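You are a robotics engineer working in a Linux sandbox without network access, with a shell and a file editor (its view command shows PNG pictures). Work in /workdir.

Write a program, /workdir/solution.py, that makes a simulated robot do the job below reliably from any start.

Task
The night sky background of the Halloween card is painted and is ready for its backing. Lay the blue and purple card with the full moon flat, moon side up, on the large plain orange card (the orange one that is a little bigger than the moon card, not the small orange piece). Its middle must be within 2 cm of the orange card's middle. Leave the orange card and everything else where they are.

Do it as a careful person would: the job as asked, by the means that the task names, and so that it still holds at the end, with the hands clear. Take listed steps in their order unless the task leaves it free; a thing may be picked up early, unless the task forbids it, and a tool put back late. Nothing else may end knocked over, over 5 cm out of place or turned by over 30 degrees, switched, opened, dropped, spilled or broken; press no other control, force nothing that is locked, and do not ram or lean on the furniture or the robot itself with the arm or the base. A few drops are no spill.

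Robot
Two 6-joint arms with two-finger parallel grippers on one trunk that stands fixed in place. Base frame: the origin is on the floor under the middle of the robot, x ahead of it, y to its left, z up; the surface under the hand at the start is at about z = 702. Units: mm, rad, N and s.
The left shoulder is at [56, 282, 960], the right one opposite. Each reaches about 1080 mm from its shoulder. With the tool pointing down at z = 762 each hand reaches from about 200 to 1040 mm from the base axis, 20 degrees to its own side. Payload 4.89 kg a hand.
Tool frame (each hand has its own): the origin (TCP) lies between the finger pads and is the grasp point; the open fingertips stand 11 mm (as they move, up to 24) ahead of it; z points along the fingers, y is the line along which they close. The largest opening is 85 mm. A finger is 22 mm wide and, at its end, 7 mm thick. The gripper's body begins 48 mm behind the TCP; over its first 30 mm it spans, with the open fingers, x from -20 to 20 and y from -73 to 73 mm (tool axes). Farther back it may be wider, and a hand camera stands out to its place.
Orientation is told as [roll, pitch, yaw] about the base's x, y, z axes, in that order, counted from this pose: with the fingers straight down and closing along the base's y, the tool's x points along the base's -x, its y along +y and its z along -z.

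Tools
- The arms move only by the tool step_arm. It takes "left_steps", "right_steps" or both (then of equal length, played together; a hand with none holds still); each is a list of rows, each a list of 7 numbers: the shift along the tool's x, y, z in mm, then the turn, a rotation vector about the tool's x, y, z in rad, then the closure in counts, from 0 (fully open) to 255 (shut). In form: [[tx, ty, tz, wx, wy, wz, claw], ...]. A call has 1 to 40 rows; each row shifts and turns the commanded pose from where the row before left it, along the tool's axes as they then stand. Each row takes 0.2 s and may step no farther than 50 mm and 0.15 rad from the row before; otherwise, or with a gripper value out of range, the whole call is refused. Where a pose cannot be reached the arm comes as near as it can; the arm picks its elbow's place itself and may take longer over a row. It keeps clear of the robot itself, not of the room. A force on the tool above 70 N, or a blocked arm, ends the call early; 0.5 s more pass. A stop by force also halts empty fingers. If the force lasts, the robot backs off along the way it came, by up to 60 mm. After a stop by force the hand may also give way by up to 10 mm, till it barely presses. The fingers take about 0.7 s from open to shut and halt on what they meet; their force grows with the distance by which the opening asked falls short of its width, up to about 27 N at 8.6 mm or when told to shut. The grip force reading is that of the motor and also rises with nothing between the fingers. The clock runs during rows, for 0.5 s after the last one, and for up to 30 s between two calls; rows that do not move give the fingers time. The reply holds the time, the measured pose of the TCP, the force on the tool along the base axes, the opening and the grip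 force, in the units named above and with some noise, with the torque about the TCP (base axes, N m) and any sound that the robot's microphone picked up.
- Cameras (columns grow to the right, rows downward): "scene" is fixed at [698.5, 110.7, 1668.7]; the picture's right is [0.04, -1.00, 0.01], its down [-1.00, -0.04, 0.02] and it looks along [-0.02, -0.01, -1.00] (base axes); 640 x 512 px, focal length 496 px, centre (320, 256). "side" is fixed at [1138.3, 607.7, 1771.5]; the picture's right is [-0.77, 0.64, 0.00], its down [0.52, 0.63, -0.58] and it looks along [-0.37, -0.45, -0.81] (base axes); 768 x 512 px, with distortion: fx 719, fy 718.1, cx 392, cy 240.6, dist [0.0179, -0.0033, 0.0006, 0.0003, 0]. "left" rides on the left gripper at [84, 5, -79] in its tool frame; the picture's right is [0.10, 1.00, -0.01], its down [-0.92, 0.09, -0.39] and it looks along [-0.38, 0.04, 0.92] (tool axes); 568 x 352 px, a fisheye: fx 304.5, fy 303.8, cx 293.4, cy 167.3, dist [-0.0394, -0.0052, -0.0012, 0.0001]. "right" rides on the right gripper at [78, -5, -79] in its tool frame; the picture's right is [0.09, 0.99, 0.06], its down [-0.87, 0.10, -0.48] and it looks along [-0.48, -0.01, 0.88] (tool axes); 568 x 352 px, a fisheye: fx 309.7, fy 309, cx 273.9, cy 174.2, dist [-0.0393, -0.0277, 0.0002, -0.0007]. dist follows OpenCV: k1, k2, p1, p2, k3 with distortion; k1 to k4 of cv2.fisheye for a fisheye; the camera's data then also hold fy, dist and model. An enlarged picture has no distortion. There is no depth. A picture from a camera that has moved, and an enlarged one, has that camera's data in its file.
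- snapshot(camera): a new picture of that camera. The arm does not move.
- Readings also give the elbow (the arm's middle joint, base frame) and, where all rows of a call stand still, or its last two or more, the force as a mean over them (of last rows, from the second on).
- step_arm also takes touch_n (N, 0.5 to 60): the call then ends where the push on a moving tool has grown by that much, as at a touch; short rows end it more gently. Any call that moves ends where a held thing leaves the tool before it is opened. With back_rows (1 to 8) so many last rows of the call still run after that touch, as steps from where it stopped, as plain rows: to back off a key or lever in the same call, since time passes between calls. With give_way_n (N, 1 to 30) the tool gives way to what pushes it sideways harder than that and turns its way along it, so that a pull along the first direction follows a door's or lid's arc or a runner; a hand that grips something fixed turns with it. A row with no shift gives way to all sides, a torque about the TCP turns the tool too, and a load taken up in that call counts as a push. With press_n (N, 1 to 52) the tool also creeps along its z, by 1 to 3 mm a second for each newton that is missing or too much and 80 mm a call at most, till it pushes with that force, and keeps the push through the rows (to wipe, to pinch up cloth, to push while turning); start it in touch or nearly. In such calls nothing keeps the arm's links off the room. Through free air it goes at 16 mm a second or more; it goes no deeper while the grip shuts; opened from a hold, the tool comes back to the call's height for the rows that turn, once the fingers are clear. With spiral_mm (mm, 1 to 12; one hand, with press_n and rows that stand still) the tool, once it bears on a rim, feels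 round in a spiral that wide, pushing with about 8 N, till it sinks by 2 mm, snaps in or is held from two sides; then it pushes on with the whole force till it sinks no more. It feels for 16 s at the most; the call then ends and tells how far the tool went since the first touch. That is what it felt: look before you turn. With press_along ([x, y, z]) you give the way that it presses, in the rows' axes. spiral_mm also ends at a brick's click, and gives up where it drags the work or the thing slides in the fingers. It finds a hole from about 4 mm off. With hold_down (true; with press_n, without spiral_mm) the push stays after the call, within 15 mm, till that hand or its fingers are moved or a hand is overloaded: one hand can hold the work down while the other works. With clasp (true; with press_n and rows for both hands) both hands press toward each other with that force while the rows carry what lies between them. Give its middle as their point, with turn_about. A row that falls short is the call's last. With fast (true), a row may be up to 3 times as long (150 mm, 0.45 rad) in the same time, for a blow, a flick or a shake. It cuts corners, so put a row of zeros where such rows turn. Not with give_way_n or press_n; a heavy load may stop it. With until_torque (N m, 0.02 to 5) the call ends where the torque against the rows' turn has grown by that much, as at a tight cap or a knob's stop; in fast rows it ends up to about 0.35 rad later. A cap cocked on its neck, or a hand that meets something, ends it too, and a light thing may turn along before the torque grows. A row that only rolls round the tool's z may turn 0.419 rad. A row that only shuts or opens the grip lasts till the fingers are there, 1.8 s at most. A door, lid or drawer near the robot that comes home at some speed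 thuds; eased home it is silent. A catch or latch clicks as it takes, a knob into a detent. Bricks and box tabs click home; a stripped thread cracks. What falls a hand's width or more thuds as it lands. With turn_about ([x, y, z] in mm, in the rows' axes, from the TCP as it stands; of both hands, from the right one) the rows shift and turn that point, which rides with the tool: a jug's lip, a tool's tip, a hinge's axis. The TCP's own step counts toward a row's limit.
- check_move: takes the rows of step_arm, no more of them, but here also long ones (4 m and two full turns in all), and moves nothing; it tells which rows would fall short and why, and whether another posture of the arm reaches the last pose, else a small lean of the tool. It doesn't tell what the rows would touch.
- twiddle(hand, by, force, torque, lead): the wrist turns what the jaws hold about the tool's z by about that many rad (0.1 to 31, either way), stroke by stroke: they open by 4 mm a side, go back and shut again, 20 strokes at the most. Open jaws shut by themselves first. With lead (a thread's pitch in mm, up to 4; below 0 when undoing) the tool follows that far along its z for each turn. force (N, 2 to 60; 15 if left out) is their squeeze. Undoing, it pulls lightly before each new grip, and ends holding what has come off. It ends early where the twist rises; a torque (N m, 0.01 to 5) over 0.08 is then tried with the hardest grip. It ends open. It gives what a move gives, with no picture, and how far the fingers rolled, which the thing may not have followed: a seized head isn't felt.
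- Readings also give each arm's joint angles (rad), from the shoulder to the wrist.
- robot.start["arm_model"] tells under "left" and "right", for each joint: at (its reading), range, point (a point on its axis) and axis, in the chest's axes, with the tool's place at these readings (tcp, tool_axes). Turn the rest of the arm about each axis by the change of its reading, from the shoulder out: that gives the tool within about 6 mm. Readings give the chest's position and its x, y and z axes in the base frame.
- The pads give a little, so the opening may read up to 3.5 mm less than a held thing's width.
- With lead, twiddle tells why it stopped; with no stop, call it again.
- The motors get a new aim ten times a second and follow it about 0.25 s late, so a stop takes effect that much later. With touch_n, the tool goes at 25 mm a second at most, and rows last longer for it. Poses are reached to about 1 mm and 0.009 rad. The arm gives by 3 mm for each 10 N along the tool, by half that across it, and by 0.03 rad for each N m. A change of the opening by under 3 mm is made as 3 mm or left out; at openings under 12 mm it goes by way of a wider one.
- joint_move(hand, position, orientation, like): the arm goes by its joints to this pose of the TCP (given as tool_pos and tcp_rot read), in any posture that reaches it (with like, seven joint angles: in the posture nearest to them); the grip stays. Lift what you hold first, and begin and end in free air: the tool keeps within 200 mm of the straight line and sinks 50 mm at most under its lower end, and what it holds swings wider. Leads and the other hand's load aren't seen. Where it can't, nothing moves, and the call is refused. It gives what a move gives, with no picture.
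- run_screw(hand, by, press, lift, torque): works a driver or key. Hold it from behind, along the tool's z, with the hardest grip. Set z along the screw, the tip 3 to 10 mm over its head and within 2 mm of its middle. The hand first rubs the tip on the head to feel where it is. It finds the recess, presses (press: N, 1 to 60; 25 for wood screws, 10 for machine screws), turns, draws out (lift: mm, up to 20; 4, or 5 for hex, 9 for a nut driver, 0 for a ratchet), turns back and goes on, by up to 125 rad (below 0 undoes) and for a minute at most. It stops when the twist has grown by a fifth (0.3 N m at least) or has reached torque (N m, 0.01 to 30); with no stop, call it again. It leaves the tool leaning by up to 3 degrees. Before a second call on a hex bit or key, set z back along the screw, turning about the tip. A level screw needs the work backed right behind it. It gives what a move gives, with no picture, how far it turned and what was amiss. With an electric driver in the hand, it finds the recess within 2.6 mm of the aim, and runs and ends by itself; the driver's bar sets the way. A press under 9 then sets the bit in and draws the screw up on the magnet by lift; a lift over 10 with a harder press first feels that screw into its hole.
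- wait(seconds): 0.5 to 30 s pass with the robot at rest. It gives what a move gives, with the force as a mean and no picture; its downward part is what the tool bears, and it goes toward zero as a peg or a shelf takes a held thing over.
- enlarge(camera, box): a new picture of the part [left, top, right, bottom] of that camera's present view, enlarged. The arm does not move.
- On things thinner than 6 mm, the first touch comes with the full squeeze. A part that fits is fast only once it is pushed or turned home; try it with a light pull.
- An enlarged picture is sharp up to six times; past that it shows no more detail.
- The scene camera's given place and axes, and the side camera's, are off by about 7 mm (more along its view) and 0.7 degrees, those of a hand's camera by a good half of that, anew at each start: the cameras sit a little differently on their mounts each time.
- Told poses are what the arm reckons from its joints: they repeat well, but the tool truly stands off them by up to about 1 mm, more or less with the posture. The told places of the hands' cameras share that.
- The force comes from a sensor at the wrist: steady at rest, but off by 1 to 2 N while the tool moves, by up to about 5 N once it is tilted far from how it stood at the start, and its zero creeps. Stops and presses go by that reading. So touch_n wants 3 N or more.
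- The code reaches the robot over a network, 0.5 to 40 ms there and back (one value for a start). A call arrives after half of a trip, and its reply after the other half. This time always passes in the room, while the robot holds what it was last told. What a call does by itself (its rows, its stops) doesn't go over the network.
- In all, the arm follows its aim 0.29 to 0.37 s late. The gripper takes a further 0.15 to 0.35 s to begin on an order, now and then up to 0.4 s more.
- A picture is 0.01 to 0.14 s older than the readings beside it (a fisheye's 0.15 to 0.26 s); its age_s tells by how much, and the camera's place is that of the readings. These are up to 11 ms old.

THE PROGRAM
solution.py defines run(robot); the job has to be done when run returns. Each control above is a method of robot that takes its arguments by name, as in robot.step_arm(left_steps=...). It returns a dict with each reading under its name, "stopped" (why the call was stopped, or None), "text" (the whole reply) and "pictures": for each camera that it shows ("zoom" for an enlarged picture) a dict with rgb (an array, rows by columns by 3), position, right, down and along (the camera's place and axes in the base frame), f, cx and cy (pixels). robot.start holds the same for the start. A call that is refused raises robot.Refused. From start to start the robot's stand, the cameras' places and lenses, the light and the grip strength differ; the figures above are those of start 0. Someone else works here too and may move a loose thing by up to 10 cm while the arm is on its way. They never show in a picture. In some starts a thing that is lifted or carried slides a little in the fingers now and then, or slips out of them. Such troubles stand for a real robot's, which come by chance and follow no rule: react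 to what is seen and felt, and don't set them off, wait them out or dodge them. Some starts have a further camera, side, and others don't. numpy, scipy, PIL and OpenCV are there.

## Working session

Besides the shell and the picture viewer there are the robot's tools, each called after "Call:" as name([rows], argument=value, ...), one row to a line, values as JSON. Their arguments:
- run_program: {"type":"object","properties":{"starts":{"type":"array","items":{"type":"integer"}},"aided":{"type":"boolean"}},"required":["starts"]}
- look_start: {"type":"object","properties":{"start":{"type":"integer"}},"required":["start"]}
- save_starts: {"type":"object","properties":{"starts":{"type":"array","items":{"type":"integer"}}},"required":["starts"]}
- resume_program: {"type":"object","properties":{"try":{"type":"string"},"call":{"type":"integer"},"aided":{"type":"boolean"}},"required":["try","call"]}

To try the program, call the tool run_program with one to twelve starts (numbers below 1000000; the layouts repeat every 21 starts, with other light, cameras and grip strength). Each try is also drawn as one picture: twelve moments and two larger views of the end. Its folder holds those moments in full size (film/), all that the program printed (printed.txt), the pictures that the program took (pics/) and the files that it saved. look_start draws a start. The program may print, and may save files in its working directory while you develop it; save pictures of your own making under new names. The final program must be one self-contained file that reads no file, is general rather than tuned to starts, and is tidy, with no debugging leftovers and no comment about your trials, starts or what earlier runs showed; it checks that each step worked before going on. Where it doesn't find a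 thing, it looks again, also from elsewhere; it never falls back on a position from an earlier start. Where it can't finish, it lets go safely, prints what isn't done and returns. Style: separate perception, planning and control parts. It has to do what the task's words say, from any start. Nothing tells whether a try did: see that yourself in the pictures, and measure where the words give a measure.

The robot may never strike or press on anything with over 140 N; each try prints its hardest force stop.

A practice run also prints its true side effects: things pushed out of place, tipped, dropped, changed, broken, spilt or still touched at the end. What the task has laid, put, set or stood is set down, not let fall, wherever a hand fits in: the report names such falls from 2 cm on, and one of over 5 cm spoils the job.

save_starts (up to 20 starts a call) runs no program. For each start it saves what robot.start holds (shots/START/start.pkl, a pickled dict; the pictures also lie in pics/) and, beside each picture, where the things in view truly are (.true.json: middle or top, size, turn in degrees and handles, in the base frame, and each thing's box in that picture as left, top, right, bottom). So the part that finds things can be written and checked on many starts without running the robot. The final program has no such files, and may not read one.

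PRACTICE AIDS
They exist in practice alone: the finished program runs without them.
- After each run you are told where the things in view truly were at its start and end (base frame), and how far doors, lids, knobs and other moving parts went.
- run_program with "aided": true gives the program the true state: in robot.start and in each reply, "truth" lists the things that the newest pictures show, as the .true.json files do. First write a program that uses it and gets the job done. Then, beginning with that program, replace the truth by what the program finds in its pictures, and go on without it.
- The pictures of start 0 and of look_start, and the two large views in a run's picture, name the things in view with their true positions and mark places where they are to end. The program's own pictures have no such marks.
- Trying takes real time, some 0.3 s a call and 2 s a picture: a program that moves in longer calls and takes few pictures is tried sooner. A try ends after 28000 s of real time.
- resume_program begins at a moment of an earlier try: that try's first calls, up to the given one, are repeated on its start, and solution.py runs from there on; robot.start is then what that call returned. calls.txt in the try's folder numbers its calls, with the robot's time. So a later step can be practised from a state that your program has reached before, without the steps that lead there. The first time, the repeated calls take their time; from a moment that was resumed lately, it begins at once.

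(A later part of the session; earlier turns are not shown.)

```bash
cd /workdir/dev; cat p0_head.py p2_plan.py
```

```text
"""Lay the moon card flat on the large orange card.

The card is too thin to be pinched where it lies. The left hand slides it off the
craft mat, which the right hand holds still, and part way over the table's front
edge. There it takes the card by its faces, lays it on the orange card and pushes
it to the middle. After each step a new look decides what comes next.

Lengths are in mm, angles in rad, forces in N, places in the base frame.
"""
from contextlib import suppress
from dataclasses import dataclass, replace
from itertools import product

import cv2
import numpy as np
from scipy.ndimage import gaussian_filter1d
from scipy.optimize import least_squares
from scipy.spatial.transform import Rotation


class Trouble(Exception):
    """A step of the job that could not be done."""


# ---------------------------------------------------------------- geometry

UP = np.array([0.0, 0.0, 1.0])
rad = np.radians


def heading(angle):
    return np.array([np.cos(angle), np.sin(angle)])


def bearing(vector):
    return float(np.arctan2(vector[1], vector[0]))


def fold(angle):
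    """The angle of an undirected line, between -90 and 90 degrees."""
    return (angle + np.pi / 2) % np.pi - np.pi / 2


def at_height(xy, z):
    xy = np.asarray(xy, float)
    return np.concatenate([xy, np.full(xy.shape[:-1] + (1,), float(z))], -1)


def turn(axis, angle):
    return Rotation.from_euler(axis, angle).as_matrix()


@dataclass(frozen=True)
class Card:
    """A level rectangle; yaw is the direction of its long sides."""
    middle: np.ndarray
    yaw: float
    length: float
    width: float
    z: float

    @property
    def axes(self):
        return np.array([heading(self.yaw), heading(self.yaw + np.pi / 2)])

    @property
    def half(self):
        return np.array([self.length, self.width]) / 2

    @property
    def corners(self):
        return self.place(self.half * [[1, 1], [-1, 1], [-1, -1], [1, -1]])

    def place(self, own):
        return self.middle + np.asarray(own, float) @ self.axes

    def own(self, xy):
        return (np.asarray(xy)[..., :2] - self.middle) @ self.axes.T

    def depth(self, xy):
        """How far points lie inside the outline; negative outside."""
        return (self.half - np.abs(self.own(xy))).min(-1)

    def side(self, direction):
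        """The side that best faces a direction: its outward yaw, its middle and its length."""
        quarters = round((direction - self.yaw) / (np.pi / 2))
        yaw = self.yaw + quarters * np.pi / 2
        return yaw, self.middle + heading(yaw) * self.half[quarters % 2], 2 * self.half[(quarters + 1) % 2]

    def distance(self, other):
        return float(np.linalg.norm(self.middle - other.middle))

    def shifted(self, by):
        return replace(self, middle=self.middle + by)

    def turned(self, angle, pivot):
        middle = pivot + turn("z", angle)[:2, :2] @ (self.middle - pivot)
        return replace(self, middle=middle, yaw=self.yaw + angle)


@dataclass(frozen=True)
class Edge:
    """A straight front edge; yaw is the direction across it, away from the robot."""
    point: np.ndarray
    yaw: float

    @property
    def inward(self):
        return heading(self.yaw)

    @property
    def leftward(self):
        return heading(self.yaw + np.pi / 2)

    def depth(self, xy):
        return (np.asarray(xy)[..., :2] - self.point) @ self.inward

    def along(self, xy):
        return (np.asarray(xy)[..., :2] - self.point) @ self.leftward

    def place(self, depth, along):
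        return (self.point + np.multiply.outer(depth, self.inward)
                + np.multiply.outer(along, self.leftward))


@dataclass(frozen=True)
class Pose:
    """The place of the TCP and the tool's axes, as columns."""
    position: np.ndarray
    axes: np.ndarray

    def shifted(self, by):
        return Pose(self.position + at_height(by, 0), self.axes)

    def raised(self, by):
        return Pose(self.position + by * UP, self.axes)

    def turned(self, angle, pivot):
        spin, pivot = turn("z", angle), at_height(pivot, 0)
        return Pose(pivot + spin @ (self.position - pivot), spin @ self.axes)

    def spin_to(self, other):
        """The rotation vector, in the tool's own axes, that turns it into another pose."""
        return Rotation.from_matrix(self.axes.T @ other.axes).as_rotvec()


# ---------------------------------------------------------------- planning

TOOL_DOWN = np.diag([-1.0, 1.0, -1.0])
FINGER_HALF = np.array([11.0, 7.0])     # half a finger's width, and its thickness
WIDE_OPEN = 85.0
SPREAD = 56.0               # two fingertips this far apart steer the card
DRAG_LEAN = rad(24)         # stands the fingertips on an edge, with the camera still clear
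PUSH_LEAN = rad(4)          # keeps their leading edge down; with more, they climb onto the card

FREE_HEIGHT = 230.0
MAT_HEIGHT = 6.0
DRAG_FORCE = 5.0
PUSH_FORCE = 6.0
EXIT_SLANT = rad(35)        # a card that leaves the mat aslant has a long side free to push on
FINGER_ROOM = 31.0          # what pushing fingertips need between the card and the mat
RUN_UP = 5.0                # a push begins this far from the card
LEDGE = 9.0                 # what pushing fingertips need between the card and the table's edge
OVERHANG = 31.0
BITE = 21.0                 # how far the pinching fingers reach over the card
EDGE_GAP = 5.0              # the least they keep from the table's edge
PINCH_SLANTS = rad([40, 70])    # of the level hand against the table's edge, least and most
CENTRED = 7.0               # along each side of the card


@dataclass
class Scene:
    orange: Card
    moon: Card
    table: Edge
    mat: Edge

    @property
    def z(self):
        return self.orange.z

    @property
    def on_mat(self):
        return self.mat.depth(self.moon.corners).max() > 8

    @property
    def on_orange(self):
        return np.mean(self.orange.depth(self.moon.place(grid(0, 1, 0.05) * self.moon.half)) > 0) > 0.06

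    @property
    def working_yaw(self):
        """The turn given to the moon card: that of the orange card, as far as the pinch allows."""
        return self.table.yaw + np.clip(fold(self.orange.yaw - self.table.yaw), -rad(18), rad(18))

    def height_of(self, card):
        """The height of a card's middle: on the mat, on the table or sloping between them."""
        reach = self.mat.depth(card.corners).max()
        return self.z + MAT_HEIGHT * np.interp(reach, [0, 6, card.length * 0.6], [0, 0.5, 1])


@dataclass(frozen=True)
class Stroke:
    """Fingertips set down at the first pose and led through the others, pressing down."""
    purpose: str
    poses: list
    opening: float
    force: float
    outcome: Card


class Reach:
    """What an arm reaches with its tool pointing more or less down."""

    def __init__(self, model, chest):
        point, axis = np.array(model["point"]), np.array(model["axis"])
        self.base = point[0] + chest
        self.offset = (point[0] - point[5]) @ axis[1]
        self.tool = abs((model["tcp"] - point[5]) @ axis[6])
        self.wrist = abs((model["tcp"] - point[5]) @ axis[5])
        self.span = sum(np.linalg.norm(np.cross(point[j] - point[i], axis[1])) for i, j in ((1, 3), (3, 4)))

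    def outward(self, xy):
        return bearing(xy[:2] - self.base[:2])

    def allows(self, *poses):
        return all(self.stretch(pose) < self.span - 10 for pose in poses)

    def allows_stroke(self, stroke):
        return self.allows(stroke.poses[0].raised(40), *stroke.poses)

    def stretch(self, pose):
        wrist = pose.position - self.tool * pose.axes[:, 2] - self.base
        plane = bearing(wrist) + np.arcsin(np.clip(self.offset / np.hypot(*wrist[:2]), -1, 1))
        normal = at_height(heading(plane + np.pi / 2), 0)
        link = np.cross(pose.axes[:, 2], normal)
        return np.linalg.norm(np.cross(wrist - self.wrist * link / np.linalg.norm(link), normal))


def tip_lead(opening):
    """How far the fingertips stand ahead of the TCP."""
    return np.interp(opening, [0, 25, 52, 70, 85], [24, 23.2, 20, 16, 11])


def stance(xy, z, yaw, opening, lean, roll=0.0):
    """The pose that stands the lowest edge of the fingertips on a spot, pointing toward yaw."""
    axes = turn("z", yaw) @ turn("y", -lean) @ turn("z", roll) @ TOOL_DOWN
    lowest = np.r_[-FINGER_HALF * np.sign(axes[2, :2].round(3)), tip_lead(opening)]
    return Pose(at_height(xy, z) - axes @ lowest, axes)


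def pushing_stance(xy, z, outward, opening):
    """The stance for pushing on a side that faces outward, with the wrist turned least."""
    if np.cos(outward) > -0.6:
        return stance(xy, z, outward, opening, PUSH_LEAN)
    return stance(xy, z, outward + np.pi, opening, -PUSH_LEAN)


def viewpoint(reach, xy, z, yaw=0.0, distance=170.0, lean=0.0):
    """A pose that shows a card at a place to the hand's camera, clear of the open fingers."""
    for yaw, lean in [(yaw, lean)] + [(reach.outward(xy), rad(d)) for d in range(10, 70, 10)]:
        axes = turn("z", yaw) @ turn("y", -lean) @ TOOL_DOWN
        pose = Pose(at_height(xy, z) + axes @ [20, 0, -distance], axes)
        if reach.allows(pose):
            return pose
    raise Trouble("a card lies too far away to be looked at")


def resting_pose(orange):
    """Where the right hand waits, out of the left hand's way."""
    return Pose(at_height(orange.middle + [0, -380], orange.z + FREE_HEIGHT), TOOL_DOWN)


def watching_pose(scene, reach):
    """Where the right hand's camera sees both cards while the left hand carries one."""
    watched = scene.orange.middle + 50 * scene.table.leftward
    return viewpoint(reach, watched, scene.z, scene.table.yaw + np.pi / 2, 260.0, rad(15))


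def swinging_place(scene):
    """Where the left hand has room to change between pointing down and pointing level."""
    return at_height(scene.table.place(30.0, scene.table.along(scene.orange.middle) + 220), scene.z + FREE_HEIGHT)


def push(purpose, card, facing, z, run, twist=0.0, opening=SPREAD):
    """Push a side of a card straight on by run, then round a curve that turns it by twist."""
    yaw, middle, length = card.side(facing)
    outward, across = heading(yaw), np.sign(twist) * heading(yaw + np.pi / 2)
    lever = length / 2 - 12
    touch = pushing_stance(middle + across * (lever - (opening + FINGER_HALF[1]) / 2), z, yaw, opening)
    pivot = card.middle - run * outward - across * 1.1 * (card.half @ card.half) / lever
    angles = np.linspace(0, twist, 2 + int(abs(twist) / rad(10)))
    curve = [touch.shifted(-run * outward).turned(angle, pivot) for angle in angles]
    return Stroke(purpose, [touch.shifted(RUN_UP * outward), *curve], opening, PUSH_FORCE,
                  card.shifted(-run * outward).turned(twist, pivot))


def exit_place(scene):
    """Where the moon card lies before it leaves the mat: far enough left to miss the orange card."""
    along = scene.mat.along(scene.orange.corners).max() + np.linalg.norm(scene.moon.half) + 35
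    return scene.mat.place(40.0, along)


def plan_mat_hold(scene, reach, bare):
    """The pose in which the right hand holds the mat's border, out of the left hand's way."""
    wish = min(scene.mat.along(exit_place(scene)), scene.mat.along(scene.moon.middle)) - 230
    for along, lean in product(sorted(bare, key=lambda along: abs(along - wish)), rad([0, 15, 28])):
        pose = stance(scene.mat.place(14.0, along), scene.z + MAT_HEIGHT, scene.mat.yaw, SPREAD, lean)
        if reach.allows(pose, pose.raised(60)):
            return pose
    raise Trouble("the mat is out of the right hand's reach")


def drags_to_exit(scene, reach):
    """Ways to drag the card by its face to the mat's edge; the later ones reach farther."""
    moon, goal = scene.moon, exit_place(scene)
    twist = fold(scene.mat.yaw + EXIT_SLANT - moon.yaw)
    outward, way = reach.outward(moon.middle), goal - moon.middle
    poses = [stance(moon.middle + part * way, moon.z, outward + (part - 0.3) * twist, SPREAD, DRAG_LEAN)
             for part in (0, 0.5, 1)]
    yield Stroke("drag the card to the mat's edge", poses, SPREAD, DRAG_FORCE, moon.shifted(way).turned(twist, goal))
    spots = moon.place(grid(0, 1, 0.25) * (moon.half - 14)).reshape(-1, 2)
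    for spot, lean in product(sorted(spots, key=lambda s: np.linalg.norm(s - moon.middle)), rad([35, 42, 50])):
        poses = [stance(xy, moon.z, outward, 0.0, lean, np.pi / 2) for xy in (spot, spot + 0.6 * way)]
        yield Stroke("drag the card nearer", poses, 0.0, DRAG_FORCE, moon.shifted(0.6 * way))


def drag_off_mat(scene):
    """Drag the card by its face over the mat's edge, following it down to the table."""
    moon, mat = scene.moon, scene.mat
    rear = mat.depth(moon.corners).max()
    spot = moon.middle + 20 * mat.inward
    ways = [0, max(mat.depth(spot), 1), rear, rear + 8, rear + 25]
    heights = MAT_HEIGHT * np.array([1, 1, 0.6, 0.15, 0.15])
    poses = [stance(spot - way * mat.inward, scene.z + height, mat.yaw, SPREAD, DRAG_LEAN)
             for way, height in zip(ways, heights)]
    return Stroke("drag the card off the mat", poses, SPREAD, DRAG_FORCE, moon.shifted(-(rear + 8) * mat.inward))


def pushes_off_mat(scene):
    """Ways to push the card by its far sides toward the place where it is to leave the mat."""
    moon, mat = scene.moon, scene.mat
    goal = mat.place(mat.depth(moon.middle) - mat.depth(moon.corners).max() - 5, mat.along(exit_place(scene)))
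    sides = moon.yaw + np.arange(4) * np.pi / 2
    for run, facing in sorted(zip((moon.middle - goal) @ heading(sides), sides), reverse=True)[:2]:
        yield push("push the card off the mat", moon, facing, scene.z + MAT_HEIGHT, run)


def plan_on_mat(scene, reach, face_grips):
    """The next stroke on the mat: by the card's face if the fingertips grip it, else by a side."""
    moon, mat = scene.moon, scene.mat
    ready = (abs(fold(mat.yaw + EXIT_SLANT - moon.yaw)) < rad(16)
             and np.linalg.norm(exit_place(scene) - moon.middle) < 25)
    drags = [drag_off_mat(scene)] if ready or mat.depth(moon.middle) < 20 else list(drags_to_exit(scene, reach))
    pushes = list(pushes_off_mat(scene))
    for stroke in drags + pushes if face_grips else pushes + drags:
        if reach.allows_stroke(stroke):
            return stroke
    raise Trouble("the moon card is out of reach")


def pinch_spot(card, table):
    """The spot on the card's near side by which it is taken."""
    yaw, middle, length = card.side(table.yaw + np.pi)
    return middle + heading(yaw - np.pi / 2) * (length / 2 - 30)


def can_pinch(scene):
    return -scene.table.depth(pinch_spot(scene.moon, scene.table)) > 0.8 * BITE + EDGE_GAP


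def room_lacking(scene, card):
    """How much too near the mat a card lies for fingertips to get behind it."""
    yaw, rear, _ = card.side(scene.working_yaw)
    return FINGER_ROOM + scene.mat.depth(rear + np.outer([-45, 45], heading(yaw + np.pi / 2))).max()


def lane_lacking(scene, card):
    """How much too far right a card lies to pass the orange card on its way to the table's edge."""
    leftward = heading(scene.working_yaw + np.pi / 2)
    return 8 + (scene.orange.corners @ leftward).max() - (card.corners @ leftward).min()


def plan_swing(scene):
    """Push a long side round a curve that straightens the card, clear of the mat and the orange card."""
    moon = scene.moon
    slant, twist = fold(moon.yaw - scene.mat.yaw), fold(scene.working_yaw - moon.yaw)
    from_left = slant < -rad(15) and room_lacking(scene, moon) > -20
    flank = scene.mat.yaw + slant + (np.pi / 2 if from_left else -np.pi / 2)
    swung = push("", moon, flank, scene.z, 0.0, twist).outcome
    run = max(lane_lacking(scene, swung) + 15, 0)
    if room_lacking(scene, swung) > -5:
        if abs(slant) < rad(15):
            return push("turn the card away from the mat", moon, flank, scene.z, 0.0, EXIT_SLANT - slant)
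        run = max(run, (room_lacking(scene, swung) + 5) / np.sin(abs(slant)))
    return push("straighten the card", moon, flank, scene.z, run, twist)


def plan_on_table(scene):
    """The table holds the card as well as the fingertips do, so there it is pushed by its sides."""
    moon, table = scene.moon, scene.table
    at_edge = table.depth(moon.corners).min() < 25
    twist = 0.0 if at_edge else fold(scene.working_yaw - moon.yaw)
    if not at_edge and (abs(twist) > rad(12) or room_lacking(scene, moon) > 0 or lane_lacking(scene, moon) > 0):
        return plan_swing(scene)
    yaw, _, _ = moon.side(table.yaw)
    swung = push("", moon, yaw, scene.z, 0.0, twist).outcome
    forward = min(table.depth(pinch_spot(swung, table)) + OVERHANG, table.depth(swung.middle) - 18)
    if forward < 2:
        raise Trouble("the moon card can't be brought far enough over the table's edge")
    return push("push the card over the table's edge", moon, yaw, scene.z, forward / np.cos(yaw - table.yaw), twist)


def level_axes(yaw):
    """The tool pointing level toward yaw, one finger over the other, the camera on its right."""
    return np.column_stack([at_height(heading(yaw - np.pi / 2), 0), -UP, at_height(heading(yaw), 0)])


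def finger_depth(table, pose):
    """How far the foremost corner of a level hand's shut fingers lies within the table's edge."""
    x, _, z = table.inward @ pose.axes[:2]
    return table.depth(pose.position) + abs(x) * FINGER_HALF[0] + z * tip_lead(0)


def pinches(scene):
    """Poses that hold the overhanging side, ever more aslant to keep the wrist off the robot's body."""
    table = scene.table
    spot = pinch_spot(scene.moon, table)
    wanted = min(table.depth(spot) + BITE, -EDGE_GAP)
    for slant in np.linspace(*PINCH_SLANTS, 6):
        pose = Pose(at_height(spot, scene.z + 1.5), level_axes(table.yaw - slant))
        yield pose.shifted(table.inward * (wanted - finger_depth(table, pose)))


def beside_card(table, pose):
    """Where a level hand is clear of the card that it holds at a pose."""
    return pose.shifted(70 * table.leftward - 14 * table.inward)


def plan_lay(scene, held, grip):
    """The pose that lays the held card as far onto the orange card as the lower finger allows."""
    table = scene.table
    slant = table.yaw - bearing(grip.axes[:, 2])
    twist = np.clip(fold(scene.working_yaw - held.yaw), max(slant - PINCH_SLANTS[1], -rad(20)), rad(5))
    pose = Pose(at_height(grip.position[:2], scene.z + 2.0), grip.axes)
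    pose = pose.turned(twist, held.middle).shifted(scene.orange.middle - held.middle)
    lengthwise = heading(held.side(table.yaw)[0] + twist)
    return pose.shifted(-lengthwise * max(finger_depth(table, pose) + EDGE_GAP, 0) / (lengthwise @ table.inward))


def free_run(scene, facing, half_width):
    """How far a side can be pushed toward the orange card's middle before fingers meet its rim."""
    yaw, middle, _ = scene.moon.side(facing)
    runs = np.arange(0, (scene.moon.middle - scene.orange.middle) @ heading(yaw), 0.5)
    tips = middle + np.outer([-half_width, 0, half_width], heading(yaw + np.pi / 2))
    free = [scene.orange.depth(tips - run * heading(yaw)).max() < -1 for run in runs]
    return 0.5 * np.sum(np.cumprod(free))


def needs_push_in(scene):
    """Whether the laid card has to go inward from where there is no table for fingertips to stand on."""
    yaw, near, _ = scene.moon.side(scene.table.yaw + np.pi)
    short = (scene.moon.middle - scene.orange.middle) @ heading(yaw)
    return scene.table.depth(near) < LEDGE and short > CENTRED and free_run(scene, yaw, FINGER_HALF[1]) > 4


def plan_push_in(scene):
    """Three moves of the shut hand that push the laid card in over the table's edge.

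    Hanging beside the table, the fingertips push it flush. Tilted to a ramp, they ride up
    onto the top and make room to stand. Standing there, they push it on. Each move is a
    pair of poses; the last two are None where the card has no farther to go.
    """
    z = scene.z
    yaw, near, _ = scene.moon.side(scene.table.yaw + np.pi)
    inward = -heading(yaw)
    ledge = scene.table.depth(near) / (inward @ scene.table.inward)
    edge = near - ledge * inward
    goal = ledge + free_run(scene, yaw, FINGER_HALF[1])
    room = min(goal - 2, 6.0)
    hanging = [pushing_stance(edge + way * inward, z - 6, yaw, 0.0) for way in (min(ledge, 0) - 10, 10)]
    ramp = [stance(edge + way * inward, z - 2.2, yaw + np.pi, 0.0, DRAG_LEAN) for way in (-14, room)]
    standing = [pushing_stance(edge + way * inward, z, yaw, 0.0) for way in (room - 3, goal)]
    return hanging, ramp if room > 3 else None, standing if goal > room + 3 else None


def plan_square_up(scene):
    """Push the side that sticks out most up to the orange card's rim; None once centred."""
    moon = scene.moon
    sides = moon.yaw + np.arange(4) * np.pi / 2
    for out, facing in sorted(zip((moon.middle - scene.orange.middle) @ heading(sides), sides), reverse=True):
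        opening = 30.0 if out > 25 else 0.0
        run = free_run(scene, facing, opening / 2 + FINGER_HALF[1])
        if out > CENTRED and run > 3 and scene.table.depth(moon.side(facing)[1]) >= LEDGE:
            return push("square the card up", moon, facing, scene.z, run, opening=opening)
    return None
```

```bash
cd /workdir/dev; cat p3_ctrl.py; cat dbg.py
```

```text
# ----------------------------------------------------------------- control

MOST_ROWS = 40
REST_ROWS = 4               # rows that stand still, for the arm and the fingers to catch up
MOST_ATTEMPTS = 3
MOST_STEPS = 24
MOST_CORRECTIONS = 5
ALLOWED = 20.0              # between the middles of the two cards
HOLD_FORCE = 20.0
PINCH_OPENING = 26.0
CARRY_HEIGHT = 12.0


def subdivided(poses, pace):
    """The straight path through poses, in steps of at most pace mm and a turn to match."""
    path = poses[:1]
    for a, b in zip(poses, poses[1:]):
        shift, spin = b.position - a.position, a.spin_to(b)
        count = int(max(np.linalg.norm(shift) / pace, np.linalg.norm(spin) / min(pace / 100, 0.14))) + 1
        path += [Pose(a.position + part * shift, a.axes @ Rotation.from_rotvec(part * spin).as_matrix())
                 for part in np.arange(1, count + 1) / count]
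    return path


class Hand:
    """Straight, guarded and pressing moves of one hand."""

    def __init__(self, robot, side):
        self.robot, self.side, self.reply = robot, side, robot.start
        self.reach = Reach(robot.start["arm_model"][side], np.array(robot.start["chest position"]))
        self.home, self.upright_joints = self.pose, self.read("joint angles")
        self.opening = WIDE_OPEN

    def read(self, name):
        return np.array(self.reply[f"{self.side}_{name}"], float)

    @property
    def pose(self):
        return Pose(self.read("tool_pos"), Rotation.from_euler("xyz", self.read("tcp_rot")).as_matrix() @ TOOL_DOWN)

    @property
    def is_level(self):
        return self.read("joint angles")[5] * self.upright_joints[5] < 0

    def steps(self, path):
        """The rows that lead from each pose of a path to the next, as the robot takes them."""
        claw = round(255 * (1 - self.opening / WIDE_OPEN))
        return {f"{self.side}_steps": [[*((b.position - a.position) @ a.axes).tolist(), *a.spin_to(b).tolist(), claw]
                                       for a, b in zip(path, path[1:])]}

    def can_follow(self, *poses):
        reply = self.robot.check_move(**self.steps(subdivided([self.pose, *poses], 60.0)))
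        return f"{self.side} hand would fall short" not in reply

    def follow(self, poses, pace, loaded=False, **options):
        """Go through poses, pace mm a row; False if stopped.

        The robot also stops for a lost load where fingers have merely pressed on
        something. Unless the hand is loaded, it then goes on.
        """
        path = subdivided([self.pose, *poses], pace)
        while len(path) > 1:
            part = path[:MOST_ROWS + 1]
            self.reply = self.robot.step_arm(**self.steps(part), **options)
            if not self.reply["stopped"]:
                path = path[MOST_ROWS:]
            elif "left the tool" in self.reply["stopped"] and not loaded:
                here = self.pose
                passed = np.argmin([np.linalg.norm(pose.position - here.position) for pose in part[:-1]])
                path = subdivided([here, *path[passed + 1:]], pace)
            else:
                return False
        return True

    def try_move(self, *poses, pace=40.0, **options):
        """Go through poses in straight lines; whether the last one was reached."""
        return self.follow(poses, pace, **options) and np.linalg.norm(self.pose.position - poses[-1].position) < 6

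    def move(self, *poses, pace=40.0):
        if not self.try_move(*poses, pace=pace):
            raise Trouble(f"the {self.side} hand did not get through: {self.reply['stopped'] or 'out of reach'}")

    def settle_at(self, pose):
        """Go to a pose and come to rest, so that a picture shows the view from there."""
        self.move(*[pose] * REST_ROWS)

    def feel(self, *poses, pace=5.0, force=8, **options):
        """A slow move that ends at a light touch; whether it got through."""
        return self.try_move(*poses, pace=pace, touch_n=force, **options)

    def rise(self, height):
        self.move(self.pose.raised(height), pace=25.0)

    def grip(self, opening):
        self.opening = opening
        self.follow([self.pose] * REST_ROWS, 1.0)

    def touch_down(self, pose, doubt):
        """Set the fingertips down at a pose whose height is known to within doubt."""
        self.move(pose.raised(doubt + 30), pose.raised(doubt + 5))
        if self.follow([pose.raised(doubt), pose.raised(-doubt)], 2.0, touch_n=3.5):
            raise Trouble("the fingertips met no surface where one was seen")

    def press_through(self, poses, force, **options):
        """Lead the fingertips from where they stand along the poses, pressing down."""
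        here = self.pose
        poses = [here] * REST_ROWS + [pose.raised(here.position[2] - poses[0].position[2]) for pose in poses]
        return self.follow(poses, 4.5, press_n=force, press_along=(-UP @ here.axes).tolist(), **options)

    def hold_down(self, force):
        if not self.press_through([self.pose] * REST_ROWS, force, hold_down=True):
            raise Trouble(f"the {self.side} hand could not press down: {self.reply['stopped']}")

    def swing(self, pose, like):
        """Change to the posture nearest to the given joint angles, in free air."""
        self.reply = self.robot.joint_move(
            hand=self.side, position=pose.position.tolist(), like=like.tolist(),
            orientation=Rotation.from_matrix(pose.axes @ TOOL_DOWN).as_euler("xyz").tolist())
        if self.reply["stopped"] or np.sign(self.read("joint angles")[5]) != np.sign(like[5]):
            raise Trouble(f"the {self.side} arm could not change its posture")

    def swing_level(self, pose):
        """Point the tool level with the forearm above it, where the table is not in its way."""
        like = self.read("joint angles")
        like[4:] = like[1] + like[3] - np.pi / 2, -np.pi / 2, -np.pi / 2
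        self.swing(pose, like)

    def swing_upright(self, pose):
        self.swing(pose, self.upright_joints)


class Lookout:
    """Takes the cameras where they see the work, and keeps the scene up to date."""

    def __init__(self, robot, left, right):
        self.robot, self.left, self.right = robot, left, right
        self.fixed_cameras = [c for c in ("scene", "side") if c in robot.start["pictures"]]
        self.mounts = {}

    def view(self, camera):
        picture = self.robot.snapshot(camera=camera)["pictures"][camera]
        return View(picture, camera, self.mounts.get(camera, np.zeros(6)))

    def view_from(self, hand, xy, z, **how):
        hand.opening = WIDE_OPEN
        hand.settle_at(viewpoint(hand.reach, xy, z, **how))
        return self.view(hand.side)

    def search(self, name, find, z, around):
        """Try a way of finding a card on the fixed cameras, then on the left hand's, here and there."""
        for camera in self.fixed_cameras:
            found = find(self.view(camera))
            if found:
                return found
        for shift in ([0, 0], [-60, 140], [-60, -120]):
            found = find(self.view_from(self.left, around + shift, z, distance=FREE_HEIGHT))
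            if found:
                return found
        raise Trouble(f"the {name} card was not found")

    def sight_orange(self):
        """The orange card as seen by all cameras, by those of the hands from several sides."""
        z = self.left.pose.position[2] - FREE_HEIGHT
        between = (self.left.pose.position + self.right.pose.position)[:2] / 2
        card = self.search("orange", lambda view: find_card(view, ORANGE, z, between, 550), z, between).card
        sightings = []

        def note(view):
            sighting = find_card(view, ORANGE, card.z, card.middle, 220)
            if sighting:
                sightings.append(sighting)
            return adjust(sightings)[0] if len(sightings) > 1 else card

        for camera in self.fixed_cameras:
            card = note(self.view(camera))
        card = note(self.view_from(self.right, card.middle, card.z, distance=FREE_HEIGHT))
        self.right.move(resting_pose(card))
        for yaw, distance in ((-70, 190), (0, 220), (70, 170)):
            card = note(self.view_from(self.left, card.middle, card.z, yaw=rad(yaw), distance=distance))
        if sum(s.view.camera == "left" for s in sightings) < 2 or adjust(sightings)[2] > 1.2:
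            raise Trouble("the views of the orange card don't agree")
        return sightings

    def feel_height(self, xy, z):
        self.left.opening = SPREAD
        probe = stance(xy, z, 0.0, SPREAD, DRAG_LEAN)
        self.left.touch_down(probe, 22)
        z += self.left.pose.position[2] - probe.position[2]
        self.left.rise(60)
        return z

    def find_mat(self, table, z):
        for depth in (200.0, 280.0, 140.0):
            view = self.view_from(self.left, table.place(depth, 170.0), z, distance=FREE_HEIGHT)
            mat = find_mat_edge(view, table, z, (100, 400), (0, 340))
            if mat:
                return mat
        raise Trouble("the mat's edge was not found")

    def find_moon(self, mat, z):
        around = mat.place(140.0, 250.0)
        moon = self.search("moon", lambda view: find_card(view, NIGHT_SKY, z, around, 550), z, around).card
        closer = find_card(self.view_from(self.left, moon.middle, z), NIGHT_SKY, z, moon.middle, 250)
        return closer.card if closer else moon

    def survey(self):
        """Find the cards, the table and the mat, and with them the errors of the cameras' mounts."""
        sightings = self.sight_orange()
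        orange = adjust(sightings)[0]
        views = [self.view_from(self.left, orange.middle + [x, 110], orange.z, distance=FREE_HEIGHT)
                 for x in (-120, -30)]
        table = find_table_edge(views, Edge(orange.middle, 0.0), orange.z, (-220, -30), (-120, 320))
        if table is None:
            raise Trouble("the table's edge was not found")
        z = self.feel_height(table.place(90.0, 170.0), orange.z)
        orange, self.mounts, _ = adjust(sightings, z)
        views = [view.remounted(self.mounts["left"]) for view in views]
        table = find_table_edge(views, table, z, (-20, 20), (-120, 320)) or table
        mat = self.find_mat(table, z)
        return Scene(orange, self.find_moon(mat, z + MAT_HEIGHT), table, mat)

    def bare_border(self, scene):
        """Where the right hand may press on the mat's border."""
        along = scene.mat.along(scene.orange.middle)
        for depth in (-30.0, 30.0, -90.0):
            view = self.view_from(self.right, scene.mat.place(depth, along - 80), scene.z)
            bare = bare_mat_border(view, scene.mat, scene.z, (along - 220, along + 80))
            if len(bare):
                return bare
        raise Trouble("no bare place was found to hold the mat by")

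    def look(self, scene, expected):
        """Bring the scene up to date by a close look at the moon card, beginning where it is expected."""
        def find(view):
            moon = find_card_again(view, NIGHT_SKY, replace(expected, z=scene.height_of(expected)), 450)
            return moon and (find_card_again(view, NIGHT_SKY, replace(moon, z=scene.height_of(moon)), 130) or moon)

        for _ in range(3):
            view = self.view_from(self.left, expected.middle, scene.z)
            close = find(view)
            scene.moon = close or self.search("moon", find, scene.z, expected.middle)
            if close and close.distance(expected) < 40:
                break
            expected = scene.moon
        if abs(scene.mat.depth(expected.middle)) < 150:
            along = scene.mat.along(expected.middle)
            scene.mat = find_mat_edge(view, scene.mat, scene.z, (-70, 70), (along - 170, along + 130)) or scene.mat
        if scene.moon.distance(scene.orange) < 60:
            scene.orange = find_card_beneath(view, scene.orange, scene.moon)
        else:
            self.follow_orange(scene, view)

    @staticmethod
    def follow_orange(scene, view):
        """Take note if a view shows that the orange card has been moved."""
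        orange = find_card_again(view, ORANGE, scene.orange, 220)
        if orange and orange.distance(scene.orange) > 10:
            scene.orange = orange

    def watch(self, scene, like):
        """Find the moon card while the left hand is at it; None if no other camera sees it."""
        for camera in ["right"] + self.fixed_cameras:
            view = self.view(camera)
            moon = find_card_again(view, NIGHT_SKY, like, 300)
            if moon:
                self.follow_orange(scene, view)
                return moon
        return None


class Job:
    """Takes the step that the scene calls for, and looks whether it worked."""

    def __init__(self, robot):
        self.left, self.right = Hand(robot, "left"), Hand(robot, "right")
        self.lookout = Lookout(robot, self.left, self.right)
        self.scene = None
        self.mat_held = False
        self.face_grips = True
        self.corrections = 0

    def hold_mat(self):
        if not self.mat_held:
            pose = plan_mat_hold(self.scene, self.right.reach, self.lookout.bare_border(self.scene))
            self.right.opening = SPREAD
            self.mat_held = True
            self.right.touch_down(pose, 9)
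            self.right.hold_down(HOLD_FORCE)

    def slide(self, stroke):
        """Make a stroke, unless the card has been moved meanwhile; whether the card now lies elsewhere."""
        print("Step:", stroke.purpose)
        hand, before = self.left, self.scene.moon
        hand.opening = stroke.opening
        hand.touch_down(stroke.poses[0], 9)
        in_place = still_there(self.lookout.view("left"), before)
        if in_place:
            hand.press_through(stroke.poses, stroke.force)
        hand.rise(30)
        self.lookout.look(self.scene, stroke.outcome if in_place else before)
        return self.scene.moon.distance(before) > 0.25 * stroke.outcome.distance(before)

    def choose_pinch(self):
        """The first pinch for which the level hand gets through the whole transfer with room to spare."""
        table = self.scene.table
        for pinch in pinches(self.scene):
            lay = plan_lay(self.scene, self.scene.moon, pinch)
            before, after = (beside_card(table, pose).shifted(-8 * table.inward) for pose in (pinch, lay))
            if self.left.can_follow(before.raised(90), before, pinch, lay, after, after.raised(100)):
                return pinch
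        return pinch

    def transfer(self):
        """Take the overhanging card by its faces and lay it on the orange card."""
        print("Step: lay the card on the orange card")
        scene, hand = self.scene, self.left
        hand.opening = PINCH_OPENING
        aloft = Pose(swinging_place(scene), level_axes(scene.table.yaw - PINCH_SLANTS.mean()))
        hand.move(Pose(aloft.position, TOOL_DOWN))
        hand.swing_level(aloft)
        pinch = self.choose_pinch()
        beside = beside_card(scene.table, pinch)
        self.right.settle_at(watching_pose(scene, self.right.reach))
        hand.move(beside.raised(90))
        if not hand.feel(beside):
            raise Trouble("the left hand did not get down beside the table")
        seen = self.lookout.watch(scene, scene.moon)
        if (seen is None or seen.distance(scene.moon) < 15) and hand.feel(pinch):
            hand.grip(0.0)
            self.carry(pinch)
            hand.grip(PINCH_OPENING)
            beside = beside_card(scene.table, hand.pose)
            scene.moon = scene.moon.shifted((hand.pose.position - pinch.position)[:2])
        hand.move(beside, pace=15.0)
        self.stand_back()
        self.lookout.look(scene, scene.moon)

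    def carry(self, pinch):
        """Carry the pinched card low along the table's edge and set it down; stop if it slips out."""
        scene, hand = self.scene, self.left
        lay = plan_lay(scene, scene.moon, pinch)
        if not hand.try_move(pinch.raised(CARRY_HEIGHT), lay.raised(CARRY_HEIGHT), pace=12.0, loaded=True):
            return
        carried = scene.moon.shifted((lay.position - pinch.position)[:2])
        held = self.lookout.watch(scene, replace(carried, z=hand.pose.position[2]))
        if held and held.depth(hand.pose.position) > -25:
            lay = plan_lay(scene, held, hand.pose)
        hand.feel(lay.raised(CARRY_HEIGHT), lay, loaded=True)

    def stand_back(self):
        """Take both hands up from the work, pointing down."""
        scene = self.scene
        for hand in (self.left, self.right):
            if hand.pose.position[2] < scene.z + 70:
                hand.rise(100 if hand.is_level else 40)
        self.mat_held = False
        self.right.move(resting_pose(scene.orange))
        if self.left.is_level:
            self.left.move(Pose(swinging_place(scene), self.left.pose.axes))
            self.left.swing_upright(Pose(swinging_place(scene), TOOL_DOWN))

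    def let_go(self):
        """Give up whatever the hands are at. A pinched card is never more than a finger above the table."""
        if self.scene is None:
            self.left.move(self.left.home)
            return
        if self.left.is_level and self.left.pose.position[2] < self.scene.z + 2 * CARRY_HEIGHT:
            self.left.grip(PINCH_OPENING)
            self.left.feel(self.left.pose.shifted(90 * self.scene.table.leftward))
        self.stand_back()

    def push_in(self):
        """Push the laid card in from beyond the table's edge, which the fingertips feel on the way."""
        print("Step: push the card in from the table's edge")
        scene, hand = self.scene, self.left
        (start, end), ramp, standing = plan_push_in(scene)
        hand.opening = 0.0
        hand.move(start.raised(60), start.raised(15))
        if hand.feel(start) and not hand.feel(end, pace=2.5, force=4):
            inward = (end.position - start.position)[:2] / np.linalg.norm(end.position - start.position)
            error = inward * np.clip((hand.pose.position - end.position)[:2] @ inward + 10, -5, 5)
            clear = hand.pose.shifted(-6 * inward)
            hand.move(clear, clear.raised(30))
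            if ramp:
                start, end = (pose.shifted(error) for pose in ramp)
                hand.move(start.raised(15))
                hand.feel(start, end, pace=2.5, force=25)
                hand.move(hand.pose.shifted(-3 * inward).raised(30))
            if standing:
                poses = [pose.shifted(error) for pose in standing]
                hand.touch_down(poses[0], 6)
                hand.press_through(poses, PUSH_FORCE)
        hand.rise(40)
        self.lookout.look(scene, replace(scene.moon, middle=scene.orange.middle))

    def step(self):
        """Take the next step; False if none is left."""
        scene = self.scene
        if scene.on_mat:
            self.hold_mat()
            if not self.slide(plan_on_mat(scene, self.left.reach, self.face_grips)):
                self.face_grips = not self.face_grips
            return True
        if self.mat_held:
            self.stand_back()
        if not scene.on_orange:
            if can_pinch(scene):
                self.transfer()
            else:
                self.slide(plan_on_table(scene))
            return True
        self.corrections += 1
        stroke = plan_square_up(scene)
        if self.corrections > MOST_CORRECTIONS:
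            return False
        if needs_push_in(scene):
            self.push_in()
        elif stroke:
            self.slide(stroke)
        else:
            return False
        return True

    def work(self):
        """One attempt at the job, from wherever things stand."""
        if self.scene:
            self.lookout.look(self.scene, self.scene.moon)
        else:
            self.scene = self.lookout.survey()
        self.corrections = 0
        for _ in range(MOST_STEPS):
            if not self.step():
                break
        off = self.scene.moon.distance(self.scene.orange)
        if off > ALLOWED:
            raise Trouble(f"the moon card still lies {off:.0f} mm from the orange card's middle")
        print(f"Done: the moon card lies on the orange card, {off:.0f} mm from its middle.")


def run(robot):
    job = Job(robot)
    for _ in range(MOST_ATTEMPTS):
        try:
            job.work()
            return
        except (Trouble, robot.Refused) as trouble:
            print("Trouble:", trouble)
            with suppress(Trouble, robot.Refused):
                job.let_go()
    print("Not done: the moon card has not been laid on the middle of the orange card.")


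# DEBUG
import builtins, traceback
np.set_printoptions(precision=1,suppress=True,linewidth=200)
_F=open('log.txt','w')
def print(*a):
    builtins.print(*a,file=_F); _F.flush()
    if str(a[0]).startswith(('Done','Not','Trouble')): builtins.print(*a)
_T={}
def _truth(r):
    t=r.get('truth') or []
    if isinstance(t,dict): t=t['things']
    out=''
    for x in t:
        _T[x['name']]=x
        if x['name']=='night sky card': out+=f" M{x['centre']} y{(x['yaw']+180)%180-90:.0f} t{x['tilt']} {x['foot_top_z']}"
        if x['name']=='orange backing card': out+=f" O{x['centre'][:2]} y{(x['yaw']+180)%180-90:.0f}"
        if x['name']=='paper ghost': out+=f" gh{x['centre'][:2]}"
    return out.replace('.0','')
class _Log:
    def __init__(s,r): s._r=r; s.start=r.start; s.Refused=r.Refused; s.n=0; print('start',_truth(r.start))
    def __getattr__(s,name):
        f=getattr(s._r,name)
        def g(**k):
            r=f(**k); s.n+=1
            if name in('step_arm','joint_move'):
                h=k.get('hand') or ('left' if 'left_steps' in k else 'right')
                o={a[:5]:b for a,b in k.items() if a in('touch_n','press_n')}
                print(f"   {s.n} {r['time_s']}s {h[0]} {o or ''} p{r[h+'_tool_pos']} F{r[h+'_ft_force']} o{r[h+'_opening']} q4 {r[h+'_joint angles'][3]} RF{r['right_ft_force'][2]}",_truth(r),(r['stopped'] or '')[18:70])
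            else: print(f"   {s.n} {name} {k.get('camera') or r['text'][:150]}",_truth(r))
            return r
        return g
def _c(c,name):
    if c is None: return None
    out=f"{c.middle} y{np.degrees(c.yaw):.1f}"
    x=_T.get(name)
    if x: out+=f" err{c.middle-x['centre'][:2]} {np.degrees(fold(c.yaw-rad(x['yaw']+90))):.0f}"
    return out
def _sc(s,m): return ' '.join(map(str,('M',_c(m,'night sky card'),'O',_c(s.orange,'orange backing card').split('err')[-1],'mat %.1f %.1f'%(s.mat.depth(np.array([700,100.])),np.degrees(s.mat.yaw)),'gap %.0f'%-s.mat.depth(s.moon.corners).max())))
_survey,_look,_watch=Lookout.survey,Lookout.look,Lookout.watch
def _s(self):
    s=_survey(self); print('  SURVEY',_sc(s,s.moon),'tab %.1f %.1f'%(s.table.depth(s.orange.middle),np.degrees(s.table.yaw)),'size',s.moon.half*2,s.orange.half*2,[_T[n]['size'][:2] for n in('night sky card','orange backing card') if n in _T],'z %.1f'%s.z); return s
def _l(self,s,e):
    _look(self,s,e); print('  LOOK',_sc(s,s.moon),'dev',s.moon.middle-e.middle,'%.0f'%np.degrees(fold(s.moon.yaw-e.yaw)))
def _w(self,s,e):
    r=_watch(self,s,e); print('  WATCH',_sc(s,r)); return r
Lookout.survey,Lookout.look,Lookout.watch=_s,_l,_w
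_run=run
def run(robot): _run(_Log(robot))
```

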